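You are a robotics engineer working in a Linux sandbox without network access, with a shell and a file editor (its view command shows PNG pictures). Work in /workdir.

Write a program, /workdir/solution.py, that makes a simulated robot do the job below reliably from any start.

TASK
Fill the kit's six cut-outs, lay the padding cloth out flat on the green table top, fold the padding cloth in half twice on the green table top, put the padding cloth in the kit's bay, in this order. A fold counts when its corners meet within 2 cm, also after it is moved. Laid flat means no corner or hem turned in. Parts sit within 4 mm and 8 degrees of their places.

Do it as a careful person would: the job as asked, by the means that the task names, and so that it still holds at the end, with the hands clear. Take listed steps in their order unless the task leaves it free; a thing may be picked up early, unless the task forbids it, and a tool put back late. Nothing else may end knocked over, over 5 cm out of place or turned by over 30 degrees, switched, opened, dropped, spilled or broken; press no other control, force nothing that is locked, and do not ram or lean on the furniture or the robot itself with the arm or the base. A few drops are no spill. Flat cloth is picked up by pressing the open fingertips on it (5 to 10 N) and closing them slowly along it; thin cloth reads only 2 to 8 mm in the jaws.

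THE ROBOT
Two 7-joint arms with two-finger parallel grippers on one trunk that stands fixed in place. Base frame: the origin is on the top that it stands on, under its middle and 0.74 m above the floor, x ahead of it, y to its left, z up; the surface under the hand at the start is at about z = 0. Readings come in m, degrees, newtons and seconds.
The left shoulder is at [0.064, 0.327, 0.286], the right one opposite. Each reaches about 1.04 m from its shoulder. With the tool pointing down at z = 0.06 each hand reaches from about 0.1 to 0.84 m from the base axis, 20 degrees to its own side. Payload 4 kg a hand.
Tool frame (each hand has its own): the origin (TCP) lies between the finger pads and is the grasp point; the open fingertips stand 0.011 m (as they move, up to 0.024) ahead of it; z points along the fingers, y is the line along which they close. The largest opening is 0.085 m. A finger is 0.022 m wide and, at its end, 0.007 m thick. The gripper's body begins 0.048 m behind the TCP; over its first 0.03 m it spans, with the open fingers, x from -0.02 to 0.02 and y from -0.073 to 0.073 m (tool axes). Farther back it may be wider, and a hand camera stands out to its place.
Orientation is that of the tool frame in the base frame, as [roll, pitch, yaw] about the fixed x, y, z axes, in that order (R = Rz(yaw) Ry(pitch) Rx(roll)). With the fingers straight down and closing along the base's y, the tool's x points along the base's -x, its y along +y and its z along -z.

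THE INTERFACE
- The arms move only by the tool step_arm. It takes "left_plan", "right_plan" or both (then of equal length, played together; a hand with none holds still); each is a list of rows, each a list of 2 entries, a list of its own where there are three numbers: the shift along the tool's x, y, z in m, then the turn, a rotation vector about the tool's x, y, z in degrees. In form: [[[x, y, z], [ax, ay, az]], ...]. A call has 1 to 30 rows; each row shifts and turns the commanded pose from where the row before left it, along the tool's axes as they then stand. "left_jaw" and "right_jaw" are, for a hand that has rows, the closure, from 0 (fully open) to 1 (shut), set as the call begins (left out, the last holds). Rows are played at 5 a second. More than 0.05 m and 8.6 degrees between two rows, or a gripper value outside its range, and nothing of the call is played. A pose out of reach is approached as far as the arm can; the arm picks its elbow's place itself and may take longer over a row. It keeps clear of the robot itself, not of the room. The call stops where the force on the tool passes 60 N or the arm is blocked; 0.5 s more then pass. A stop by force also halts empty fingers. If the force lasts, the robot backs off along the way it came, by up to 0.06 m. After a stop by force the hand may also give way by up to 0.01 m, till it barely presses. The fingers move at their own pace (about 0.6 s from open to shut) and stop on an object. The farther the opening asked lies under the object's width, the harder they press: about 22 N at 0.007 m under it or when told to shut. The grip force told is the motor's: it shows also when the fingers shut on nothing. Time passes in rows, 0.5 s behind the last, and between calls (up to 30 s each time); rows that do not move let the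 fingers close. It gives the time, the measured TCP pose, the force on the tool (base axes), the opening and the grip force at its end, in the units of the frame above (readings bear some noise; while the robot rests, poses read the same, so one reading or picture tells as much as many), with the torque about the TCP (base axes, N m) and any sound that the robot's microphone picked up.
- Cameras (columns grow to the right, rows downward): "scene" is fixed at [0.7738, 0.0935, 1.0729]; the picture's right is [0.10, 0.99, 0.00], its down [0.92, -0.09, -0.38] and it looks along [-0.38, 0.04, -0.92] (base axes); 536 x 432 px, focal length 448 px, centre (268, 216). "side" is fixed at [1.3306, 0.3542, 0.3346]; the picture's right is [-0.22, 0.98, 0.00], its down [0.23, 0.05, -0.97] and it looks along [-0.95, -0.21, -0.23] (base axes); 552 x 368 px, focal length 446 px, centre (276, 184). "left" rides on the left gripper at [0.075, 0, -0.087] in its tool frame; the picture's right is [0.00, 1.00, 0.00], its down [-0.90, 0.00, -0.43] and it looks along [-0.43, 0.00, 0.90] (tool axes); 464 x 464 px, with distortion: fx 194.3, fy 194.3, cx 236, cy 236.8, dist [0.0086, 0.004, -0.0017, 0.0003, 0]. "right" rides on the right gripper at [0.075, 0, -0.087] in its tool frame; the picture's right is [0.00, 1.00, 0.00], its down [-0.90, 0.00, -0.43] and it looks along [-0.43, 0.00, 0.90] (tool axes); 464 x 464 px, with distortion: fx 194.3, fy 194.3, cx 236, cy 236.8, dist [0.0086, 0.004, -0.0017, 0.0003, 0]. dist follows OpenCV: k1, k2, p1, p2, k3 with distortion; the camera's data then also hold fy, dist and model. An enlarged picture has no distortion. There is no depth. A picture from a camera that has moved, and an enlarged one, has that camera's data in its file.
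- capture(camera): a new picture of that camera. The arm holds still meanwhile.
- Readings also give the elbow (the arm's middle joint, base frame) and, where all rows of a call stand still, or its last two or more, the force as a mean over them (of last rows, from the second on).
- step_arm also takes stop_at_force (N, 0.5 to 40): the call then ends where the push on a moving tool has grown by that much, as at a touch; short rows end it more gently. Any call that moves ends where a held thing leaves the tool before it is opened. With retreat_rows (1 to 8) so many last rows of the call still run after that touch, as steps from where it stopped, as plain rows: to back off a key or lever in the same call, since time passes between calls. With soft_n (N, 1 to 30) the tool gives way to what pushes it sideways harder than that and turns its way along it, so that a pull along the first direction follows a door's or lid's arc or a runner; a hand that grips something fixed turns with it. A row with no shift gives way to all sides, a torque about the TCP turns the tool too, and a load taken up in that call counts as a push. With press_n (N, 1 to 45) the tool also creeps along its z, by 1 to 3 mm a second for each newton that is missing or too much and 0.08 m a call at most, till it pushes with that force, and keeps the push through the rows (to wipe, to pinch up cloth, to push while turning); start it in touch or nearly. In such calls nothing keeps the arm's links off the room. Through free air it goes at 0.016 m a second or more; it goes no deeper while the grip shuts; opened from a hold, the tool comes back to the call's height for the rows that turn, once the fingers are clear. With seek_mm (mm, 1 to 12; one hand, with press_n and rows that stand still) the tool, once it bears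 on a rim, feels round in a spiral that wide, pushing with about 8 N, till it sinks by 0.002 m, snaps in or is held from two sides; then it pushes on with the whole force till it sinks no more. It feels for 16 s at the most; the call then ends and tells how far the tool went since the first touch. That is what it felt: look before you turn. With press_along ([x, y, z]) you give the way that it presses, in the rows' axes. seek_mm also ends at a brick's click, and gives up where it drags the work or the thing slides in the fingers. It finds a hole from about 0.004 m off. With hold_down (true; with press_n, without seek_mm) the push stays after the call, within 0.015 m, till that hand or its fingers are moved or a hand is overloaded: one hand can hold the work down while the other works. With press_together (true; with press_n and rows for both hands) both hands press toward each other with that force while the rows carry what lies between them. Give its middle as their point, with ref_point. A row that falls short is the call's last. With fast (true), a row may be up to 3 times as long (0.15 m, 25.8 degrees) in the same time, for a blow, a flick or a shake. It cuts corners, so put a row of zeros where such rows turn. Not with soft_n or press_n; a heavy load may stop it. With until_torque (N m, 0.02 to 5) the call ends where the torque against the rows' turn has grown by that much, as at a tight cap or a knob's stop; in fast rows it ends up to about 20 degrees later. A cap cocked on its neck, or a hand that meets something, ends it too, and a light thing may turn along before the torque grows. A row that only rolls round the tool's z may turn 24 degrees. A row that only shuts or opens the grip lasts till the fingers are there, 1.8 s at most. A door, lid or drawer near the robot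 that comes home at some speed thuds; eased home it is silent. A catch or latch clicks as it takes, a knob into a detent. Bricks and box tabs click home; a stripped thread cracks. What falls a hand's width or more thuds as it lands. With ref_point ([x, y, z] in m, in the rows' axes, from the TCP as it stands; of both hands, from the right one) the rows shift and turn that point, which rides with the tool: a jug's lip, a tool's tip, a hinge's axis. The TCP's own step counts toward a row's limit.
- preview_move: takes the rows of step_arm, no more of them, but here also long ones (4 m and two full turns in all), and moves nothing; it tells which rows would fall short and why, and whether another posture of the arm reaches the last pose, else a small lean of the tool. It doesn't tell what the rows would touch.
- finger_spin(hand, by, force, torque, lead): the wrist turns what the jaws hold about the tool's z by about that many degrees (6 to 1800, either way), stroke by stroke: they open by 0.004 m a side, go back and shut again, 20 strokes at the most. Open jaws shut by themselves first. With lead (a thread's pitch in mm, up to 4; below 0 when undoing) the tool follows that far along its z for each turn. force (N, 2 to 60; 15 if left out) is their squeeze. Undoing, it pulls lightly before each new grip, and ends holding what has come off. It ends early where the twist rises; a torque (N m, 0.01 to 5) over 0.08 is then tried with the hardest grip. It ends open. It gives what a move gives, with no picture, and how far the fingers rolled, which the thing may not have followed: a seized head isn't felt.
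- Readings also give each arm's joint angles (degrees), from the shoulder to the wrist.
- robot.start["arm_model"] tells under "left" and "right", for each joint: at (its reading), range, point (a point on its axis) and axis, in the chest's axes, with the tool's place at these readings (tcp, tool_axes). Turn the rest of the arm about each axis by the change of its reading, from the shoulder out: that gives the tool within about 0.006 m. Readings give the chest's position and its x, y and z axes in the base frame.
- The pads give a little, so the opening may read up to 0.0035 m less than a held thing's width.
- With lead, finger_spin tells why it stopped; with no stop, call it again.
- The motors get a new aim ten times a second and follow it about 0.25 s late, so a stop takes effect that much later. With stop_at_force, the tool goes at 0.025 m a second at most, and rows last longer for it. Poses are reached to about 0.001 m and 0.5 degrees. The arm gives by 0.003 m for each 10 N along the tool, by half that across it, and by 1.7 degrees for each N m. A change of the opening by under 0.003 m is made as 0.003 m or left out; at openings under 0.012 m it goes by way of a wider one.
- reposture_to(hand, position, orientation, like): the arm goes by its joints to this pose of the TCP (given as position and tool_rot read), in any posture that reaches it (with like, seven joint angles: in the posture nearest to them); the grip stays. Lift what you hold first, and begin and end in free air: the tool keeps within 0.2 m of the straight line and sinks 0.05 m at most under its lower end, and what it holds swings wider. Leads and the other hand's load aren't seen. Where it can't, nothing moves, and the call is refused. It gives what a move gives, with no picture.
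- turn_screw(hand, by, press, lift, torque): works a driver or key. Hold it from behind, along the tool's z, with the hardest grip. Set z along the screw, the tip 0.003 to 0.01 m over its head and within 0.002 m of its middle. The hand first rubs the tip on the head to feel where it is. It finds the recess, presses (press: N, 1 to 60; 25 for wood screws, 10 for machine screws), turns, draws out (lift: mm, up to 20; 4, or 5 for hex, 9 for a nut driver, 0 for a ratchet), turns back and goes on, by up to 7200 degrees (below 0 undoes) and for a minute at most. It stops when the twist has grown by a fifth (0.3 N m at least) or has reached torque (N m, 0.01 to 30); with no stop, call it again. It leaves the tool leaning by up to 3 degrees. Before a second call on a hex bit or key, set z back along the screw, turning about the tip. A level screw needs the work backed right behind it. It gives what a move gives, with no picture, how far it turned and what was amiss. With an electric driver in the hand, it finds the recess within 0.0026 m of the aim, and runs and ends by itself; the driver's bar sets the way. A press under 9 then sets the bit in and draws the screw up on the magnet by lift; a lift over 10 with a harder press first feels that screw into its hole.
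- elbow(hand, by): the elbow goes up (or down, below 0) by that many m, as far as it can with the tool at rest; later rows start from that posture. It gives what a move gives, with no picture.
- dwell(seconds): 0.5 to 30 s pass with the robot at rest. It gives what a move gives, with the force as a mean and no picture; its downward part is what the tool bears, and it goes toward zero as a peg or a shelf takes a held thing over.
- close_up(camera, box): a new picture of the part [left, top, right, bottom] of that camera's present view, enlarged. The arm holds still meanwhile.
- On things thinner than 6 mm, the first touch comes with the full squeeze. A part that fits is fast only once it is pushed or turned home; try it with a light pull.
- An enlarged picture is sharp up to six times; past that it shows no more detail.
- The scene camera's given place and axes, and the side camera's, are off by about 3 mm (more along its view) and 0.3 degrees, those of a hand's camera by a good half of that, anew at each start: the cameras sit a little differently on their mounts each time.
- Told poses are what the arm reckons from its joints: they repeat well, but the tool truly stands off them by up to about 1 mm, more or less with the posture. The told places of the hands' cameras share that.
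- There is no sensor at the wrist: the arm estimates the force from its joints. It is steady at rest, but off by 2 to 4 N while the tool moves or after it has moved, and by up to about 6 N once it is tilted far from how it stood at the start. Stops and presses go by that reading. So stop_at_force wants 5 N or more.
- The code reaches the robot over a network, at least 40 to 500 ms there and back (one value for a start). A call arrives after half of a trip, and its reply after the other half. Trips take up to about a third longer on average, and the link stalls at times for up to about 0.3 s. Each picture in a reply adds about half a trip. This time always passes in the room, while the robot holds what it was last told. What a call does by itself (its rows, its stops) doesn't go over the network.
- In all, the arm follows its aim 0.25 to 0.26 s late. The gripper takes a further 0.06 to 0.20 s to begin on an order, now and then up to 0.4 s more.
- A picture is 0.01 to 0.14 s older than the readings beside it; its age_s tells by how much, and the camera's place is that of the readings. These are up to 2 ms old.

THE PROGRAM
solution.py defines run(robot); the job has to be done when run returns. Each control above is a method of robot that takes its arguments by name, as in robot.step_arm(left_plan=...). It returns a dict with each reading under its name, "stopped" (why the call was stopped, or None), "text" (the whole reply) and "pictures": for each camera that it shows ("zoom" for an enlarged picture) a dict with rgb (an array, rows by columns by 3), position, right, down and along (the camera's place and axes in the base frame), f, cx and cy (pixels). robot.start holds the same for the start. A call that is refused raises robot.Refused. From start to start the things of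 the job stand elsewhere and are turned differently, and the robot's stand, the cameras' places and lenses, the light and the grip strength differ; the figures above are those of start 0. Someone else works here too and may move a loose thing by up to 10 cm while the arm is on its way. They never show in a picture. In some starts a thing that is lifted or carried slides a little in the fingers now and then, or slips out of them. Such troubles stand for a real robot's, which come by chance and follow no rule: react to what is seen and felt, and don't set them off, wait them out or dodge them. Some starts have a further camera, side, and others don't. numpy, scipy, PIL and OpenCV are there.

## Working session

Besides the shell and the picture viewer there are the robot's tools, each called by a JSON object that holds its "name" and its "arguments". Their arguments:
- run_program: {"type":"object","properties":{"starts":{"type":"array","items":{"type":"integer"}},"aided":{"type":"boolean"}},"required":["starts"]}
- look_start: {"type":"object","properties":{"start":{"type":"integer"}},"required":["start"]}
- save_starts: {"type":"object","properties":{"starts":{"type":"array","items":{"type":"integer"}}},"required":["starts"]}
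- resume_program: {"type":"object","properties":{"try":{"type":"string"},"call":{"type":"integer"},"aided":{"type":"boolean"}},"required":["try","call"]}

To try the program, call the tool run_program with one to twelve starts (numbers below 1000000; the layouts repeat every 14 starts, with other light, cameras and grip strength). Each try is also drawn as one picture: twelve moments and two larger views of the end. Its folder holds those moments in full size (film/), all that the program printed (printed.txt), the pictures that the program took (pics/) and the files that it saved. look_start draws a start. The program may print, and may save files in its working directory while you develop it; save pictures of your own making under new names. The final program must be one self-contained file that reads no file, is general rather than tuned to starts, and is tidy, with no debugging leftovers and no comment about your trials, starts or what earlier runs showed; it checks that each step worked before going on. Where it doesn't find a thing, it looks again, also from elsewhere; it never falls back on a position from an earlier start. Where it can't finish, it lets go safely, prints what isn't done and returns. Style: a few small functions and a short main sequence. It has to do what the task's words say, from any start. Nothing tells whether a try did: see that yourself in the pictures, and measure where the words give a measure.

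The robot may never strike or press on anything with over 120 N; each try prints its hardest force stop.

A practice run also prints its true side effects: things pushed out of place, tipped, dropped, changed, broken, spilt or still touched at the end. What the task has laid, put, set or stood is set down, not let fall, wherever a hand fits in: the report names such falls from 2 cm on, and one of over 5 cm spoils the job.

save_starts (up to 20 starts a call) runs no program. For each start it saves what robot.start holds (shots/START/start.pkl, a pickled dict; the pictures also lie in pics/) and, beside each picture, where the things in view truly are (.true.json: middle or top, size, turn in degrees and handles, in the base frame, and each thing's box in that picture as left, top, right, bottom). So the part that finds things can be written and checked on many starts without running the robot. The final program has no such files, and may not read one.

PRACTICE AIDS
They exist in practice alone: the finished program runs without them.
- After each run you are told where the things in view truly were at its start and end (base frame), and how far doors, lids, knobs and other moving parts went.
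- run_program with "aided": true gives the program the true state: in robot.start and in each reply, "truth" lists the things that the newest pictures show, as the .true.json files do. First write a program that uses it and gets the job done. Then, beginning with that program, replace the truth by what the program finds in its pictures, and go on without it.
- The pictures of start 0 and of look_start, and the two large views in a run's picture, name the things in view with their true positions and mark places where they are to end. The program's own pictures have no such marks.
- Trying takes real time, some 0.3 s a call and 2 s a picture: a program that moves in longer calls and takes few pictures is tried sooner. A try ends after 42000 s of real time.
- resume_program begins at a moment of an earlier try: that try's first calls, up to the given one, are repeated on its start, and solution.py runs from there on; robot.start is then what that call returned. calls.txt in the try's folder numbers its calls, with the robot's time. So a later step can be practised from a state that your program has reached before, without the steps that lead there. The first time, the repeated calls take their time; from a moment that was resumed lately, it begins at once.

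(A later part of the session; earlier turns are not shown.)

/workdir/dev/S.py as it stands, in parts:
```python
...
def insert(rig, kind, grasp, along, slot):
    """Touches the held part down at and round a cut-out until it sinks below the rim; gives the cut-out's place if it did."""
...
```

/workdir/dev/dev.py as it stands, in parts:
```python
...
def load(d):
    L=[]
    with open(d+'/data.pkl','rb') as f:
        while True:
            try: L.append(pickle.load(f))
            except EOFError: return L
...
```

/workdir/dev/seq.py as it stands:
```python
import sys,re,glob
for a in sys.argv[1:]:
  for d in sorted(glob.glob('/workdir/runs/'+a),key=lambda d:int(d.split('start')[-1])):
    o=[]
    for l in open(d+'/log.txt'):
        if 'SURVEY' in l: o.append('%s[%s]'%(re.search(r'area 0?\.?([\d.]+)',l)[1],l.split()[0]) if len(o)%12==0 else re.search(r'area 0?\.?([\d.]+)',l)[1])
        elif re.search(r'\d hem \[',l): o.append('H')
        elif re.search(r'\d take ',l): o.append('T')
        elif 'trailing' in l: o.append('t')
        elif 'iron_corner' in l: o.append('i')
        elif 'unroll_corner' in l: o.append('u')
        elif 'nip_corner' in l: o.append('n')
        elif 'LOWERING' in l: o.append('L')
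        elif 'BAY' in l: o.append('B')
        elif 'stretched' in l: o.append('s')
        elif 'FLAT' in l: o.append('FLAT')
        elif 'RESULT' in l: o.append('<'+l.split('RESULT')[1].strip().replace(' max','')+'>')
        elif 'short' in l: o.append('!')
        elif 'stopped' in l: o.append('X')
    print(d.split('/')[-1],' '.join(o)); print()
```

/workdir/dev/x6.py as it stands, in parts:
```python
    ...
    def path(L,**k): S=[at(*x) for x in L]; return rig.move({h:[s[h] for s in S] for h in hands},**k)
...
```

{"name": "run_program", "arguments": {"starts": [42,43,44,45,46,47,48,49,50,51,52,53], "aided": true}}

```text
start 42: the program ran to its end; ended at 1428 s after 722 calls; force stops 0; side effects: none; picture: runs/107_start42/film.png
truly, at the start (base frame, m): lashing coil middle [0.396, -0.081, 0.013], turned -134.0 degrees; small cam buckle middle [0.424, 0.202, 0.01], turned -72.0 degrees; edge guard middle [0.487, 0.15, 0.018], turned -156.0 degrees; lashing coil middle [0.497, -0.009, 0.013], turned 40.0 degrees; small cam buckle middle [0.368, 0.095, 0.01], turned 47.0 degrees; edge guard middle [0.283, 0.094, 0.018], turned -145.0 degrees; padding cloth middle [0.198, -0.143, 0.019], its own corners [[0.172, -0.244, 0.007], [0.242, -0.173, 0.002], [0.282, -0.114, 0.001], [0.143, -0.092, 0.002]], 21% lying open; green table top top [0.276, 0.163, 0.0], turned 45.0 degrees; kit's bay top [0.54, 0.365, 0.004], turned 45.0 degrees; leaflet middle [0.362, 0.521, 0.133], turned 42.0 degrees; kit tray middle [0.594, 0.311, 0.012], turned 45.0 degrees
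truly, at the end (base frame, m): lashing coil middle [0.599, 0.215, 0.029], turned -128.0 degrees; small cam buckle middle [0.65, 0.265, 0.026], turned 45.0 degrees; edge guard middle [0.746, 0.265, 0.034], turned 45.0 degrees; lashing coil middle [0.646, 0.167, 0.029], turned 11.0 degrees; small cam buckle middle [0.697, 0.217, 0.026], turned 45.0 degrees; edge guard middle [0.698, 0.313, 0.034], turned 45.0 degrees; padding cloth middle [0.538, 0.369, 0.008], its own corners [[0.433, 0.359, 0.007], [0.436, 0.367, 0.005], [0.433, 0.369, 0.014], [0.433, 0.369, 0.012]], 25% lying open; green table top top [0.276, 0.163, 0.0], turned 45.0 degrees; kit's bay top [0.54, 0.365, 0.004], turned 45.0 degrees; leaflet middle [0.362, 0.521, 0.133], turned 42.0 degrees; kit tray middle [0.594, 0.311, 0.012], turned 45.0 degrees

start 43: the program ran to its end; ended at 897 s after 467 calls; force stops 0; side effects: none; picture: runs/107_start43/film.png
truly, at the start (base frame, m): lashing coil middle [0.487, 0.115, 0.013], turned -172.0 degrees; small cam buckle middle [0.365, 0.107, 0.01], turned 15.0 degrees; edge guard middle [0.468, -0.074, 0.018], turned -124.0 degrees; lashing coil middle [0.368, 0.233, 0.013], turned 60.0 degrees; small cam buckle middle [0.398, 0.024, 0.01], turned 176.0 degrees; edge guard middle [0.591, 0.073, 0.018], turned -91.0 degrees; padding cloth middle [0.121, -0.167, 0.022], its own corners [[0.09, -0.264, 0.007], [0.153, -0.201, 0.002], [0.199, -0.129, 0.001], [0.06, -0.129, 0.001]], 19% lying open; green table top top [0.276, 0.163, 0.0], turned 45.0 degrees; kit's bay top [0.54, 0.365, 0.004], turned 45.0 degrees; kit tray middle [0.594, 0.311, 0.012], turned 45.0 degrees; leaflet middle [0.343, 0.51, 0.133], turned 50.0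 degrees
truly, at the end (base frame, m): lashing coil middle [0.599, 0.214, 0.029], turned 128.0 degrees; small cam buckle middle [0.65, 0.265, 0.026], turned 45.0 degrees; edge guard middle [0.697, 0.314, 0.034], turned 45.0 degrees; lashing coil middle [0.646, 0.166, 0.029], turned 0.0 degrees; small cam buckle middle [0.696, 0.216, 0.026], turned 46.0 degrees; edge guard middle [0.746, 0.266, 0.034], turned 45.0 degrees; padding cloth middle [0.537, 0.363, 0.008], its own corners [[0.429, 0.358, 0.011], [0.432, 0.355, 0.008], [0.434, 0.361, 0.006], [0.433, 0.365, 0.005]], 26% lying open; green table top top [0.276, 0.163, 0.0], turned 45.0 degrees; kit's bay top [0.54, 0.365, 0.004], turned 45.0 degrees; leaflet middle [0.343, 0.51, 0.133], turned 50.0 degrees; kit tray middle [0.594, 0.311, 0.012], turned 45.0 degrees

start 44: the program ran to its end; ended at 1802 s after 954 calls; force stops 0; side effects: none; picture: runs/107_start44/film.png
truly, at the start (base frame, m): lashing coil middle [0.272, -0.099, 0.013], turned 132.0 degrees; small cam buckle middle [0.404, 0.258, 0.01], turned -103.0 degrees; edge guard middle [0.597, 0.06, 0.018], turned 175.0 degrees; lashing coil middle [0.449, 0.038, 0.013], turned 61.0 degrees; small cam buckle middle [0.395, 0.136, 0.01], turned -174.0 degrees; edge guard middle [0.478, -0.057, 0.018], turned -68.0 degrees; padding cloth middle [0.146, -0.069, 0.023], its own corners [[0.087, -0.166, 0.008], [0.177, -0.104, 0.009], [0.257, -0.032, 0.001], [0.088, -0.024, 0.001]], 24% lying open; green table top top [0.276, 0.163, 0.0], turned 45.0 degrees; kit's bay top [0.54, 0.365, 0.004], turned 45.0 degrees; leaflet middle [0.322, 0.476, 0.133], turned 43.0 degrees; kit tray middle [0.594, 0.311, 0.012],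 turned 45.0 degrees
truly, at the end (base frame, m): lashing coil middle [0.599, 0.214, 0.029], turned 87.0 degrees; small cam buckle middle [0.649, 0.266, 0.026], turned 45.0 degrees; edge guard middle [0.746, 0.265, 0.034], turned 45.0 degrees; lashing coil middle [0.647, 0.166, 0.029], turned -14.0 degrees; small cam buckle middle [0.696, 0.217, 0.026], turned 45.0 degrees; edge guard middle [0.698, 0.313, 0.034], turned 45.0 degrees; padding cloth middle [0.537, 0.369, 0.008], its own corners [[0.431, 0.367, 0.014], [0.437, 0.369, 0.005], [0.432, 0.364, 0.009], [0.432, 0.365, 0.013]], 25% lying open; green table top top [0.276, 0.163, 0.0], turned 45.0 degrees; kit's bay top [0.54, 0.365, 0.004], turned 45.0 degrees; leaflet middle [0.322, 0.476, 0.133], turned 43.0 degrees; kit tray middle [0.594, 0.311, 0.012], turned 45.0 degrees

start 45: the program ran to its end; ended at 2220 s after 1065 calls; force stops 0; side effects: none; picture: runs/107_start45/film.png
truly, at the start (base frame, m): lashing coil middle [0.368, 0.213, 0.013], turned -141.0 degrees; small cam buckle middle [0.326, 0.369, 0.01], turned 124.0 degrees; edge guard middle [0.485, 0.094, 0.018], turned -43.0 degrees; lashing coil middle [0.118, 0.136, 0.013], turned 160.0 degrees; small cam buckle middle [0.196, 0.33, 0.01], turned -97.0 degrees; edge guard middle [0.476, 0.227, 0.018], turned 156.0 degrees; padding cloth middle [0.261, -0.113, 0.018], its own corners [[0.325, -0.204, 0.004], [0.312, -0.101, 0.001], [0.286, -0.021, 0.001], [0.169, -0.121, 0.002]], 22% lying open; green table top top [0.18, 0.21, 0.0], turned 90.0 degrees; kit's bay top [0.224, 0.54, 0.004], turned 90.0 degrees; kit tray middle [0.3, 0.54, 0.012], turned 90.0 degrees
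truly, at the end (base frame, m): lashing coil middle [0.441, 0.473, 0.029], turned -126.0 degrees; small cam buckle middle [0.439, 0.545, 0.026], turned 90.0 degrees; edge guard middle [0.372, 0.613, 0.034], turned 90.0 degrees; lashing coil middle [0.372, 0.474, 0.029], turned -155.0 degrees; small cam buckle middle [0.373, 0.546, 0.026], turned 90.0 degrees; edge guard middle [0.44, 0.613, 0.034], turned 90.0 degrees; padding cloth middle [0.262, 0.061, 0.011], its own corners [[0.329, -0.049, 0.004], [0.328, -0.006, 0.001], [0.269, 0.235, 0.001], [0.186, 0.195, 0.001]], 36% lying open; green table top top [0.18, 0.21, 0.0], turned 90.0 degrees; kit's bay top [0.224, 0.54, 0.004], turned 90.0 degrees; kit tray middle [0.3, 0.54, 0.012], turned 90.0 degrees
Stopped because dev time limit. Not done: spreading, folding and packing the cloth.

start 46: the program ran to its end; ended at 1454 s after 724 calls; force stops 0; side effects: none; picture: runs/107_start46/film.png
truly, at the start (base frame, m): lashing coil middle [0.509, 0.104, 0.013], turned 129.0 degrees; small cam buckle middle [0.34, 0.132, 0.01], turned -16.0 degrees; edge guard middle [0.486, -0.018, 0.018], turned 13.0 degrees; lashing coil middle [0.379, 0.256, 0.013], turned -100.0 degrees; small cam buckle middle [0.436, 0.079, 0.01], turned -143.0 degrees; edge guard middle [0.334, 0.036, 0.018], turned 63.0 degrees; padding cloth middle [0.167, -0.138, 0.021], its own corners [[0.11, -0.229, 0.006], [0.203, -0.184, 0.001], [0.263, -0.138, 0.001], [0.111, -0.067, 0.001]], 22% lying open; green table top top [0.276, 0.163, 0.0], turned 45.0 degrees; kit's bay top [0.54, 0.365, 0.004], turned 45.0 degrees; leaflet middle [0.396, 0.585, 0.133], turned 41.0 degrees; kit tray middle [0.594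, 0.311, 0.012], turned 45.0 degrees
truly, at the end (base frame, m): lashing coil middle [0.598, 0.214, 0.029], turned 70.0 degrees; small cam buckle middle [0.648, 0.264, 0.026], turned 45.0 degrees; edge guard middle [0.746, 0.264, 0.034], turned 45.0 degrees; lashing coil middle [0.646, 0.165, 0.029], turned -129.0 degrees; small cam buckle middle [0.697, 0.217, 0.026], turned 45.0 degrees; edge guard middle [0.698, 0.312, 0.034], turned 135.0 degrees; padding cloth middle [0.538, 0.369, 0.008], its own corners [[0.434, 0.369, 0.009], [0.436, 0.365, 0.008], [0.435, 0.376, 0.006], [0.436, 0.367, 0.023]], 25% lying open; green table top top [0.276, 0.163, 0.0], turned 45.0 degrees; kit's bay top [0.54, 0.365, 0.004], turned 45.0 degrees; leaflet middle [0.396, 0.585, 0.133], turned 41.0 degrees; kit tray middle [0.594, 0.311, 0.012], turned 45.0 degrees

start 47: the program ran to its end; ended at 1493 s after 718 calls; force stops 0; side effects: none; picture: runs/107_start47/film.png
truly, at the start (base frame, m): lashing coil middle [0.341, -0.062, 0.013], turned -38.0 degrees; small cam buckle middle [0.601, 0.069, 0.01], turned -159.0 degrees; edge guard middle [0.186, 0.062, 0.018], turned -162.0 degrees; lashing coil middle [0.351, 0.047, 0.013], turned -44.0 degrees; small cam buckle middle [0.403, 0.187, 0.01], turned -38.0 degrees; edge guard middle [0.447, 0.035, 0.018], turned 69.0 degrees; padding cloth middle [0.12, -0.141, 0.019], its own corners [[0.095, -0.249, 0.005], [0.162, -0.186, 0.002], [0.2, -0.114, 0.001], [0.063, -0.093, 0.001]], 23% lying open; green table top top [0.276, 0.163, 0.0], turned 45.0 degrees; kit's bay top [0.54, 0.365, 0.004], turned 45.0 degrees; kit tray middle [0.594, 0.311, 0.012], turned 45.0 degrees; leaflet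 middle [0.346, 0.546, 0.133], turned 43.0 degrees
truly, at the end (base frame, m): lashing coil middle [0.599, 0.214, 0.029], turned -38.0 degrees; small cam buckle middle [0.649, 0.264, 0.026], turned 45.0 degrees; edge guard middle [0.698, 0.314, 0.034], turned 45.0 degrees; lashing coil middle [0.647, 0.166, 0.029], turned -29.0 degrees; small cam buckle middle [0.697, 0.215, 0.026], turned 45.0 degrees; edge guard middle [0.746, 0.265, 0.034], turned 44.0 degrees; padding cloth middle [0.541, 0.369, 0.008], its own corners [[0.436, 0.363, 0.007], [0.435, 0.363, 0.005], [0.439, 0.37, 0.005], [0.461, 0.359, 0.023]], 26% lying open; green table top top [0.276, 0.163, 0.0], turned 45.0 degrees; kit's bay top [0.54, 0.365, 0.004], turned 45.0 degrees; leaflet middle [0.346, 0.546, 0.133], turned 43.0 degrees; kit tray middle [0.594, 0.311, 0.012], turned 45.0 degrees

start 48: the program ran to its end; ended at 2199 s after 1128 calls; force stops 0; side effects: none; picture: runs/107_start48/film.png
truly, at the start (base frame, m): lashing coil middle [0.355, 0.203, 0.013], turned -131.0 degrees; small cam buckle middle [0.214, 0.258, 0.01], turned -112.0 degrees; edge guard middle [0.213, 0.154, 0.018], turned -160.0 degrees; lashing coil middle [0.459, 0.156, 0.013], turned 172.0 degrees; small cam buckle middle [0.32, 0.302, 0.01], turned 117.0 degrees; edge guard middle [0.236, 0.348, 0.018], turned 94.0 degrees; padding cloth middle [0.34, -0.082, 0.018], its own corners [[0.393, -0.167, 0.01], [0.397, -0.079, 0.001], [0.371, 0.002, 0.001], [0.249, -0.101, 0.001]], 23% lying open; green table top top [0.18, 0.21, 0.0], turned 90.0 degrees; kit's bay top [0.224, 0.54, 0.004], turned 90.0 degrees; kit tray middle [0.3, 0.54, 0.012], turned 90.0 degrees
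truly, at the end (base frame, m): lashing coil middle [0.372, 0.474, 0.029], turned -131.0 degrees; small cam buckle middle [0.44, 0.546, 0.026], turned 90.0 degrees; edge guard middle [0.372, 0.614, 0.034], turned 90.0 degrees; lashing coil middle [0.44, 0.474, 0.029], turned -173.0 degrees; small cam buckle middle [0.372, 0.545, 0.026], turned 90.0 degrees; edge guard middle [0.439, 0.613, 0.034], turned 180.0 degrees; padding cloth middle [0.377, -0.03, 0.007], its own corners [[0.487, -0.025, 0.001], [0.483, -0.03, 0.003], [0.446, -0.119, 0.004], [0.427, -0.122, 0.001]], 29% lying open; green table top top [0.18, 0.21, 0.0], turned 90.0 degrees; kit's bay top [0.224, 0.54, 0.004], turned 90.0 degrees; kit tray middle [0.3, 0.54, 0.012], turned 90.0 degrees
Stopped because dev time limit. Not done: spreading, folding and packing the cloth.

start 49: the program ran to its end; ended at 2171 s after 1090 calls; force stops 1, the hardest at 64 N; side effects: none; picture: runs/107_start49/film.png
truly, at the start (base frame, m): lashing coil middle [0.572, 0.062, 0.013], turned 118.0 degrees; small cam buckle middle [0.273, 0.035, 0.01], turned -6.0 degrees; edge guard middle [0.44, 0.181, 0.018], turned 156.0 degrees; lashing coil middle [0.367, 0.122, 0.013], turned 69.0 degrees; small cam buckle middle [0.36, -0.013, 0.01], turned -59.0 degrees; edge guard middle [0.467, 0.093, 0.018], turned 22.0 degrees; padding cloth middle [0.186, -0.1, 0.019], its own corners [[0.198, -0.21, 0.009], [0.24, -0.13, 0.001], [0.261, -0.043, 0.001], [0.109, -0.061, 0.002]], 23% lying open; green table top top [0.276, 0.163, 0.0], turned 45.0 degrees; kit's bay top [0.54, 0.365, 0.004], turned 45.0 degrees; leaflet middle [0.293, 0.488, 0.133], turned 52.0 degrees; kit tray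 middle [0.594, 0.311, 0.012], turned 45.0 degrees
truly, at the end (base frame, m): lashing coil middle [0.646, 0.166, 0.029], turned 103.0 degrees; small cam buckle middle [0.649, 0.264, 0.026], turned 45.0 degrees; edge guard middle [0.698, 0.312, 0.034], turned 45.0 degrees; lashing coil middle [0.598, 0.214, 0.029], turned 54.0 degrees; small cam buckle middle [0.699, 0.216, 0.026], turned 45.0 degrees; edge guard middle [0.746, 0.264, 0.034], turned 45.0 degrees; padding cloth middle [0.344, 0.071, 0.002], its own corners [[0.349, 0.291, 0.006], [0.131, 0.072, 0.008], [0.336, -0.149, 0.001], [0.498, 0.067, 0.001]], 96% lying open; green table top top [0.276, 0.163, 0.0], turned 45.0 degrees; kit's bay top [0.54, 0.365, 0.004], turned 45.0 degrees; leaflet middle [0.301, 0.482, 0.133], turned 54.0 degrees; kit tray middle [0.594, 0.311, 0.012], turned 45.0 degrees
Stopped because dev time limit. Not done: spreading, folding and packing the cloth.

start 50: the program ran to its end; ended at 841 s after 475 calls; force stops 0; side effects: none; picture: runs/107_start50/film.png
truly, at the start (base frame, m): lashing coil middle [0.463, 0.028, 0.013], turned 35.0 degrees; small cam buckle middle [0.4, 0.174, 0.01], turned -170.0 degrees; edge guard middle [0.5, 0.13, 0.018], turned -56.0 degrees; lashing coil middle [0.373, 0.075, 0.013], turned 145.0 degrees; small cam buckle middle [0.381, -0.042, 0.01], turned 111.0 degrees; edge guard middle [0.583, 0.091, 0.018], turned -56.0 degrees; padding cloth middle [0.136, -0.145, 0.019], its own corners [[0.139, -0.246, 0.006], [0.188, -0.146, 0.001], [0.203, -0.087, 0.012], [0.084, -0.097, 0.001]], 20% lying open; green table top top [0.276, 0.163, 0.0], turned 45.0 degrees; kit's bay top [0.54, 0.365, 0.004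], turned 45.0 degrees; leaflet middle [0.317, 0.495, 0.133], turned 45.0 degrees; kit tray middle [0.594, 0.311, 0.012], turned 45.0 degrees
truly, at the end (base frame, m): lashing coil middle [0.647, 0.165, 0.029], turned 18.0 degrees; small cam buckle middle [0.65, 0.265, 0.026], turned 45.0 degrees; edge guard middle [0.697, 0.312, 0.034], turned 45.0 degrees; lashing coil middle [0.6, 0.214, 0.029], turned 130.0 degrees; small cam buckle middle [0.697, 0.217, 0.026], turned 46.0 degrees; edge guard middle [0.746, 0.264, 0.034], turned 45.0 degrees; padding cloth middle [0.542, 0.365, 0.008], its own corners [[0.439, 0.352, 0.013], [0.44, 0.355, 0.007], [0.437, 0.361, 0.02], [0.441, 0.349, 0.015]], 26% lying open; green table top top [0.276, 0.163, 0.0], turned 45.0 degrees; kit's bay top [0.54, 0.365, 0.004], turned 45.0 degrees; leaflet middle [0.317, 0.495, 0.133], turned 45.0 degrees; kit tray middle [0.594, 0.311, 0.012], turned 45.0 degrees

start 51: the program ran to its end; ended at 2177 s after 996 calls; force stops 0; side effects: none; picture: runs/107_start51/film.png
truly, at the start (base frame, m): lashing coil middle [0.503, 0.079, 0.013], turned 40.0 degrees; small cam buckle middle [0.311, 0.114, 0.01], turned 154.0 degrees; edge guard middle [0.472, -0.031, 0.018], turned 153.0 degrees; lashing coil middle [0.284, 0.01, 0.013], turned 104.0 degrees; small cam buckle middle [0.399, -0.109, 0.01], turned -139.0 degrees; edge guard middle [0.481, 0.172, 0.018], turned 38.0 degrees; padding cloth middle [0.162, -0.167, 0.019], its own corners [[0.137, -0.269, 0.006], [0.202, -0.201, 0.001], [0.242, -0.104, 0.001], [0.064, -0.124, 0.001]], 25% lying open; green table top top [0.276, 0.163, 0.0], turned 45.0 degrees; kit's bay top [0.54, 0.365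, 0.004], turned 45.0 degrees; kit tray middle [0.594, 0.311, 0.012], turned 45.0 degrees; leaflet middle [0.318, 0.511, 0.133], turned 49.0 degrees
truly, at the end (base frame, m): lashing coil middle [0.647, 0.165, 0.029], turned 25.0 degrees; small cam buckle middle [0.65, 0.265, 0.026], turned 45.0 degrees; edge guard middle [0.698, 0.314, 0.034], turned 45.0 degrees; lashing coil middle [0.599, 0.214, 0.029], turned 104.0 degrees; small cam buckle middle [0.698, 0.217, 0.026], turned 44.0 degrees; edge guard middle [0.746, 0.264, 0.034], turned 45.0 degrees; padding cloth middle [0.538, 0.365, 0.009], its own corners [[0.435, 0.364, 0.014], [0.473, 0.36, 0.006], [0.435, 0.368, 0.005], [0.432, 0.364, 0.024]], 25% lying open; green table top top [0.276, 0.163, 0.0], turned 45.0 degrees; kit's bay top [0.542, 0.366, 0.004], turned 45.0 degrees; leaflet middle [0.314, 0.517, 0.133], turned 47.0 degrees; kit tray middle [0.595, 0.312, 0.012], turned 45.0 degrees

start 52: the program ran to its end; ended at 1122 s after 631 calls; force stops 0; side effects: none; picture: runs/107_start52/film.png
truly, at the start (base frame, m): lashing coil middle [0.393, 0.048, 0.013], turned -27.0 degrees; small cam buckle middle [0.545, 0.123, 0.01], turned 92.0 degrees; edge guard middle [0.252, -0.107, 0.018], turned -47.0 degrees; lashing coil middle [0.171, 0.151, 0.013], turned -49.0 degrees; small cam buckle middle [0.336, 0.121, 0.01], turned -166.0 degrees; edge guard middle [0.43, 0.223, 0.018], turned -177.0 degrees; padding cloth middle [0.153, -0.123, 0.023], its own corners [[0.11, -0.205, 0.009], [0.194, -0.164, 0.001], [0.25, -0.079, 0.03], [0.088, -0.075, 0.003]], 22% lying open; green table top top [0.276, 0.163, 0.0], turned 45.0 degrees; kit's bay top [0.54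, 0.365, 0.004], turned 45.0 degrees; leaflet middle [0.359, 0.525, 0.133], turned 47.0 degrees; kit tray middle [0.594, 0.311, 0.012], turned 45.0 degrees
truly, at the end (base frame, m): lashing coil middle [0.646, 0.167, 0.029], turned -41.0 degrees; small cam buckle middle [0.697, 0.217, 0.026], turned 45.0 degrees; edge guard middle [0.697, 0.314, 0.034], turned 135.0 degrees; lashing coil middle [0.598, 0.214, 0.029], turned -45.0 degrees; small cam buckle middle [0.649, 0.266, 0.026], turned 45.0 degrees; edge guard middle [0.744, 0.265, 0.034], turned 45.0 degrees; padding cloth middle [0.539, 0.37, 0.01], its own corners [[0.437, 0.365, 0.005], [0.439, 0.366, 0.009], [0.433, 0.368, 0.019], [0.483, 0.396, 0.01]], 24% lying open; green table top top [0.276, 0.163, 0.0], turned 45.0 degrees; kit's bay top [0.54, 0.365, 0.004], turned 45.0 degrees; leaflet middle [0.359, 0.525, 0.133], turned 47.0 degrees; kit tray middle [0.594, 0.311, 0.012], turned 45.0 degrees

start 53: the program ran to its end; ended at 810 s after 403 calls; force stops 0; side effects: none; picture: runs/107_start53/film.png
truly, at the start (base frame, m): lashing coil middle [0.246, 0.091, 0.013], turned 80.0 degrees; small cam buckle middle [0.455, 0.005, 0.01], turned 135.0 degrees; edge guard middle [0.54, 0.036, 0.018], turned -78.0 degrees; lashing coil middle [0.375, -0.053, 0.013], turned 147.0 degrees; small cam buckle middle [0.366, 0.195, 0.01], turned -148.0 degrees; edge guard middle [0.381, 0.11, 0.018], turned -94.0 degrees; padding cloth middle [0.171, -0.168, 0.019], its own corners [[0.145, -0.265, 0.006], [0.213, -0.205, 0.001], [0.249, -0.128, 0.004], [0.098, -0.116, 0.002]], 23% lying open; green table top top [0.276, 0.163, 0.0], turned 45.0 degrees; kit's bay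 top [0.54, 0.365, 0.004], turned 45.0 degrees; leaflet middle [0.354, 0.518, 0.133], turned 44.0 degrees; kit tray middle [0.594, 0.311, 0.012], turned 45.0 degrees
truly, at the end (base frame, m): lashing coil middle [0.603, 0.216, 0.029], turned 18.0 degrees; small cam buckle middle [0.701, 0.217, 0.026], turned 44.0 degrees; edge guard middle [0.751, 0.264, 0.034], turned 43.0 degrees; lashing coil middle [0.649, 0.169, 0.029], turned 115.0 degrees; small cam buckle middle [0.654, 0.265, 0.026], turned 43.0 degrees; edge guard middle [0.704, 0.312, 0.034], turned 43.0 degrees; padding cloth middle [0.548, 0.373, 0.008], its own corners [[0.443, 0.37, 0.01], [0.448, 0.372, 0.005], [0.442, 0.369, 0.006], [0.444, 0.367, 0.008]], 26% lying open; green table top top [0.276, 0.163, 0.0], turned 45.0 degrees; kit's bay top [0.549, 0.37, 0.004], turned 43.0 degrees; leaflet middle [0.354, 0.518, 0.133], turned 44.0 degrees; kit tray middle [0.601, 0.315, 0.012], turned 43.0 degrees
```

```bash
cd /workdir; python3 dev/seq.py '107_*'; grep -h "CLOTH calls" runs/107_*/log.txt | cut -c1-30 | tr '\n' ';'
```

```text
107_start42 X 20 T t 49 H X L 47 T t t 55[600] H 97 u i n u H 95 u i n u H ! 97 u i n n s ! s FLAT <fold1 [5 6]> <fold2 15> B <fold2 12>

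107_start43 18[265] T t t 46 H 81 H X 96 n s s s s FLAT <fold1 [5 14]> <fold2 22> B <fold2 10>

107_start44 22[356] T t t 38 T t t 52 T t t 53[730] T t t 44 H 76 H 74 T t 38 T t 43 H ! 46 T t 32 T t 60 H X 96 n s s ! s s FLAT <fold1 [3 14]> <fold2 18> X B <fold2 11>

107_start45 ! ! 22 T t t 45 H 75 H ! ! X 75 H ! ! X 75 H ! ! X 75 H ! ! X 75 T t t X L 31 T t t t 48 H 73 H 85 H 96 u i s FLAT <fold1 [5 6]> ! <fold2 16> B <fold2 15> 25 T t t 50 H 96 s s s ! FLAT <fold1 [4 8]> ! ! ! X ! ! <fold2 18> B <fold2 15> 25 T t t

107_start46 X X X 22 T t 37 T t t t 57 H 95 n s n s H 95 n n ! s i s u s s FLAT ! ! <fold1 [3 16]> <fold2 19> X X B <fold2 19>

107_start47 23[306] T t t 52 H L 32 T t t 46 H 96 u i s s n n s H ! 98 n i u n i s s s FLAT <fold1 [5 24]> <fold2 31> X B <fold2 32>

107_start48 X X X ! ! 24 T t 35 T t X t 48 H X L 41 T t t 46 H 80 H X 81 H ! ! X 81 H ! ! X 81[1246] H ! ! X 81 T t t 40 T t t 50 T t t 56 H X 97 n n s ! ! ! ! s ! ! X s H X 98 n ! ! X s s ! ! X s FLAT <fold1 [8 9]> <fold2 114>

107_start49 22[236] T t 51 H 82 H 99 n s FLAT <fold1 [12 16]> <fold2 24> 28 T 20 T t t 48 H 94 s n s s s s FLAT <fold1 [17 21]> ! ! X <fold2 121> 28 T t t 42 T t t 48 T t 16 T 19 T t 59 H 89 u H ! X 91 u H 95[2018] u H 98 H !

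107_start50 19[235] T t t 53 H X 52 T t t 47 H 97 n s FLAT <fold1 [8 17]> <fold2 22> B <fold2 15>

107_start51 24[315] T t t 43 H ! ! ! 43 T t t 39 H 94 u i n n H 93 u i n u H ! X 96 u i n u H ! 96[1365] u i n u H 97 u i n n i s ! s s s FLAT ! <fold1 [3 43]> <fold2 45> B <fold2 45>

107_start52 X 22 T t t 41 H 62 H 90 n n n s ! s i s u s n ! s FLAT <fold1 [8 11]> ! <fold2 142> B <fold2 58>

107_start53 23[314] T t 43 H 89 n i u ! X s FLAT ! <fold1 [3 4]> <fold2 11> B <fold2 7>

  307 CLOTH calls 178 [[0.3461;  253 CLOTH calls 151 [[0.3501;  344 CLOTH calls 205 [[0.3461;  405 CLOTH calls 212 [[0.331 ;  393 CLOTH calls 232 [[0.3461;  291 CLOTH calls 162 [[0.3461;  657 CLOTH calls 368 [[0.331 ;  222 CLOTH calls 137 [[0.3461;  222 CLOTH calls 145 [[0.3461;  300 CLOTH calls 159 [[0.3461;  343 CLOTH calls 219 [[0.3461;  300 CLOTH calls 163 [[0.3461;
```

```bash
cd /workdir; python3 dev/t21.py '107_*' | cut -c1-150
```

```text
107_start42
   c3 t665 36/23/1 u 42/29/1 i 41/28/1 n 35/25/1 u 39/28/1
   c3 t851 35/24/1 u 45/29/4 i 40/26/1 n 33/24/1 u 37/26/1
   c3 t1032 34/22/1 u 46/28/3 i 42/27/1 n 29/15/1 n 13/9/1
107_start43
   c3 t549 25/16/13 n 16/7/13
107_start44
   c1 t1448 15/11/23 n 3/2/15
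107_start45
   c1 t1243 34/25/26 u 50/31/22 i 8/4/16
107_start46
   c1 t755 6/10/1 n 1/3/1
   c0 t830 23/11/1 n 5/6/4
   c2 t970 43/17/1 n 23/9/1 i 27/10/1 u 10/7/1
   c0 t1000 10/9/5 n 2/2/8
107_start47
   c3 t720 39/23/17 u 43/26/14 i 20/11/23 n 24/13/15 n 26/12/15
   c3 t1022 27/16/13 n 26/17/14 i 21/14/19 u 25/16/17 n 26/16/17 i 22/16/19
107_start48
   c1 t1720 13/11/14 n 14/11/13
   c0 t1757 4/9/1 n 2/6/1
   c1 t1934 17/9/11 n 14/7/11
107_start49
   c1 t446 15/11/16 n 7/4/16
   c1 t944 16/14/1 n 12/11/1
   c3 t1830 65/33/7 u 68/40/1
   c3 t1926 53/22/4 u 61/37/1
   c3 t2018 66/32/1 u 71/47/1
107_start50
   c3 t598 20/10/1 n 1/2/1
107_start51
   c1 t712 45/31/1 u 45/24/1 i 44/24/1 n 38/15/1 n 36/20/1
   c1 t942 44/30/1 u 46/32/1 i 45/24/1 n 42/29/1 u 44/24/1
   c1 t1153 45/31/1 u 44/32/1 i 44/24/1 n 39/31/1 u 52/37/2
   c1 t1365 48/27/1 u 49/26/1 i 48/26/1 n 41/28/1 u 55/24/2
   c1 t1608 48/24/1 u 48/25/1 i 48/24/1 n 40/17/1 n 38/15/1 i 39/16/1
107_start52
   c1 t603 15/13/1 n 21/9/1 i 12/11/1 u 13/11/1 n 5/5/16
   c2 t637 11/12/5 n 4/5/5
   c0 t664 9/12/3 n 4/1/5
107_start53
   c0 t476 14/13/1 n 17/16/3 i 16/15/3 u 4/3/3
```

```bash
cd /workdir; f() { sed -E 's/\] \[[-0-9. e]+\]\]$//; s/ +/ /g' | cut -c1-${1:-200}; }; echo 45; grep -E "BAY|CHECK" runs/107_start45/log.txt | f; grep -m1 -B7 -A6 -E "^ *[5-9][0-9]{2} +short" runs/107_start45/log.txt | f 260; echo 48; grep -B6 -A4 -m2 -E "^ *1[0-2][0-9]{2} +short" runs/107_start48/log.txt | f 260 | head -14; echo 52; tail -22 runs/107_start52/log.txt | f; echo 49; grep -B6 -A6 -E "stopped" runs/107_start49/log.txt | f 240 | head -16
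```

```text
45
 1402 CHECK excess [3. 0. 3. 1.] astray 3 missing [1 1 5 2] calls 680
 1487 CHECK excess [-4. 3. 4. 6.] astray 3 missing [1 2 3 4] calls 716
 1539 BAY margins [18. 22.] [33. 17.]
 1539 CHECK excess [ 5. -99. 48. 29.] astray 33 missing [2 2 2 27] calls 743
 1935 CHECK excess [ 4. 2. 1. -0.] astray 4 missing [1 1 3 1] calls 932
 2017 CHECK excess [-4. 6. 11. 5.] astray 5 missing [0 3 6 2] calls 968
 2069 BAY margins [20. 18.] [29. 18.]
 2069 CHECK excess [ 8. -93. 45. 33.] astray 34 missing [2 4 6 28] calls 995
 572 span 0.1942
 580 gaps [0.0024 0.004]
 580 # hang (139 95 280) (129 -94 308) (168 -97 70) (114 108 51) open 0.16 top 0.328 sides [191 241 213 231] diag [286 327]
 585 # laid (484 111 1) (465 -95 4) (294 -123 1) (183 110 6) open 0.71 top 0.034 sides [207 173 258 301] diag [301 349]
 606 # SURVEY area 0.75 (488 131 1) (468 -102 7) (294 -123 1) (182 110 6) open 0.75 top 0.035 sides [234 175 259 307] diag [320 356]
 606 hem cost 1.163
 606 hem [0.4912 0.129 ] [0.182 0.1114] 94.41 99.15 c0@3mm c3@1mm way 180 turn 87.08
 611 short right 0.2589 [0.2126 0.1013 0.2352] 279.1 at [ 0.4291 -0.0337 0.279 244.2002 -0.1365 0.1771] [35.9 24 -4.2 81.2 2 74.9 23.9]
 613 short left 0.2228 [0.4614 0.114 0.2502] 90.19 at [ 0.3149 0.0216 0.3903 129.2 -0. -0. ] [21.6 15.4 -39.5 76.9 9.7 91.1 -9.1]
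 614 stopped: stopped in row 1 (left hand): the arm was blocked (arm near the other arm); the commanded pose is now the measured one
 634 # SURVEY area 0.75 (488 131 1) (468 -102 7) (294 -123 1) (182 110 6) open 0.75 top 0.035 sides [234 175 259 307] diag [320 356]
 634 hem cost 1.264
 634 hem [0.4906 0.1286] [0.182 0.1113] 96.99 98.93 c0@3mm c3@1mm way 180 turn 87.03
 639 short right 0.2543 [0.2126 0.1011 0.2357] 278.9 at [ 0.4256 -0.0303 0.2809 244.6997 0.4044 -0.0805] [34.7 24.1 -6.5 80.8 2.5 75.5 23.4]
48
 1168 # pinched (472 -139 13) (451 119 0) (187 120 1) (276 -111 1) open 0.75 top 0.031 sides [259 264 248 198] diag [385 289]
 1169 stopped: stopped in row 2 (left hand): the held thing left the tool; the commanded pose is now the measured one
 1169 span 0.2558
 1190 # SURVEY area 0.81 (471 -140 7) (482 120 1) (197 133 1) (276 -109 1) open 0.8 top 0.031 sides [260 285 255 198] diag [387 308]
 1190 hem cost 2.405
 1190 hem [0.4986 0.1201] [0.197 0.1303] 128.1 93.71 c1@16mm c2@2mm way 180 turn 88.45
 1194 short right 0.2548 [0.2279 0.1173 0.2352] 273.7 at [ 0.4353 -0.0252 0.2757 241.9013 -0.0291 0.5824] [31.8 26.2 -11.8 78.9 5.8 75.8 18.1]
 1196 short left 0.2349 [0.4741 0.124 0.2515] 52.58 at [ 0.3153 0.022 0.3913 129.0002 0.2036 -0.0925] [43.9 12.2 -8.1 77.3 1.6 90.8 -0.8]
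 1197 stopped: stopped in row 1 (left hand): the arm was blocked (arm near the other arm); the commanded pose is now the measured one
 1218 # SURVEY area 0.81 (471 -140 7) (482 120 1) (197 133 1) (276 -109 1) open 0.8 top 0.031 sides [260 285 255 198] diag [387 308]
 1218 hem cost 2.599
 1218 hem [0.4982 0.12 ] [0.197 0.1298] 133.6 94.55 c1@16mm c2@3mm way 180 turn 88.15
52
 1010 pressed [[left 0.0241 6.9 [-0.1819 11.1003]]]
 1023 pinched [[left 0.0043 8 0.027 [0.3443 0.1602] 270.1]]
 1042 doubled gaps [0.0043 0.0043]
 1042 # pinched (178 -137 1) (342 -312 1) (342 -316 4) (183 -145 2) open 0.37 top 0.064 sides [239 5 233 9] diag [242 230]
 1048 gaps [0.0043 0.0043]
 1048 # hang (158 -457 61) (177 -480 54) (161 -480 57) (190 -429 62) open 0.11 top 0.204 sides [31 17 59 42] diag [24 54]
 1056 # laid (165 -321 4) (169 -326 2) (164 -330 7) (238 -206 1) open 0.23 top 0.039 sides [6 8 143 135] diag [9 138]
 1058 # released (164 -320 4) (169 -325 3) (164 -327 8) (235 -204 2) open 0.25 top 0.024 sides [7 7 142 136] diag [8 137]
 1075 RESULT fold2 max 142
 1075 # folded (164 -320 4) (169 -325 3) (164 -327 8) (235 -204 2) open 0.25 top 0.024 sides [7 7 142 136] diag [8 137]
 1075 CHECK excess [-5. 7. 4. 5.] astray 4 missing [1 2 2 2] calls 603
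 1078 tray 0.7828 [0.597 0.315] 45
 1085 pressed [[left 0.0274 7.8 [-0.5606 0.0758]]]
 1098 pinched [[left 0.0059 4.2 0.029 [0.3193 0.041 ] 217.3]]
 1098 # pinched (163 -322 4) (168 -326 3) (164 -328 8) (235 -211 1) open 0.25 top 0.022 sides [6 6 137 132] diag [8 133]
 1108 # in (563 -51 5) (566 -52 10) (563 -47 19) (618 -62 10) open 0.24 top 0.03 sides [6 11 58 57] diag [15 53]
 1111 # released (567 -51 5) (569 -52 9) (566 -46 19) (622 -62 10) open 0.24 top 0.028 sides [5 12 58 56] diag [15 53]
 1119 BAY margins [23. 25.] [27. 20.]
 1119 RESULT fold2 max 58
 1119 # folded (567 -51 5) (569 -52 9) (566 -46 19) (622 -62 10) open 0.24 top 0.028 sides [5 12 58 56] diag [15 53]
 1119 CHECK excess [1. 6. 3. 5.] astray 4 missing [2 6 3 2] calls 629
 1122 END real 2347
49
 1191 pinched [[left 0.0041 7 0.0272 [0.3418 0.1571] 270.2]]
 1210 doubled gaps [0.0041 0.0121]
 1210 # pinched (383 -303 1) (349 -305 1) (168 -111 1) (179 -117 1) open 0.41 top 0.063 sides [34 266 13 276] diag [289 254]
 1216 short left 0.0139 [ 0.5463 -0.1015 0.2 ] 224.8 at [ 0.5451 -0.1082 0.2121 224.6307 8.1185 8.4302] [28.8 57.5 -28.8 36.4 12.2 89.3 -89.9]
 1216 gaps [0.0041 0.0116]
 1216 # hang (270 -479 0) (197 -444 49) (202 -433 29) (271 -476 2) open 0.1 top 0.205 sides [95 23 86 4] diag [88 93]
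 1224 stopped: stopped in row 2 (left hand): the force on the tool passed its limit at 64 N (the readings are from after the stop) (hand on the other arm); the commanded pose is now the measured one
 1224 # laid (271 -390 4) (175 -330 1) (196 -353 1) (282 -388 1) open 0.26 top 0.046 sides [113 31 93 12] diag [84 122]
 1227 # released (268 -388 3) (174 -327 1) (195 -349 1) (279 -387 1) open 0.29 top 0.035 sides [112 31 92 12] diag [83 121]
 1235 reposture right [4 34.8 50.9 57.1 -26.2 98.6 37.3]
 1247 RESULT fold2 max 121
 1247 # folded (268 -388 3) (174 -327 1) (195 -349 1) (279 -387 1) open 0.29 top 0.035 sides [112 31 92 12] diag [83 121]
 1247 CHECK excess [-15. -7. 49. 35.] astray 31 missing [1 0 16 33] calls 640
--
 1869 hem [0.3656 0.2853] [0.1171 0.0819] 115.8 78.19 c3@41mm c0@5mm way 225 turn 93.84
 1873 short right 0.3025 [0.1524 0.0934 0.2364] 131.3 at [ 0.418 -0.0427 0.2856 150.7003 -0.3106 0.0596] [46.8 21.5 11.8 83.9 -4.2 74.8 -64]
```

```bash
cd /workdir; cat > dev/ix.py <<'E'
# ix.py RUN_startN tag t1 t2 ... -> indices of kept views nearest to the times
import sys; sys.path.insert(0,'/workdir/dev')
import dev
L=[r for r in dev.load('/workdir/runs/'+sys.argv[1]) if r['tag'] in sys.argv[2].split(',')]
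print(' '.join('%s@%d'%(sys.argv[1],min(range(len(L)),key=lambda i:abs(L[i]['reading']['time']-float(t)))) for t in sys.argv[3:]))
E
python3 dev/vw.py 4 330 cloth $(python3 dev/ix.py 107_start45 cloth 1539) $(python3 dev/ix.py 107_start52 cloth 1075 1119) $(python3 dev/ix.py 107_start47 cloth 1250 1330 1490) $(python3 dev/ix.py 107_start51 cloth 712 1608 1900 2175) $(python3 dev/ix.py 107_start42 cloth 665) $(python3 dev/ix.py 107_start49 cloth 1926)
```

```text
(no output)
```

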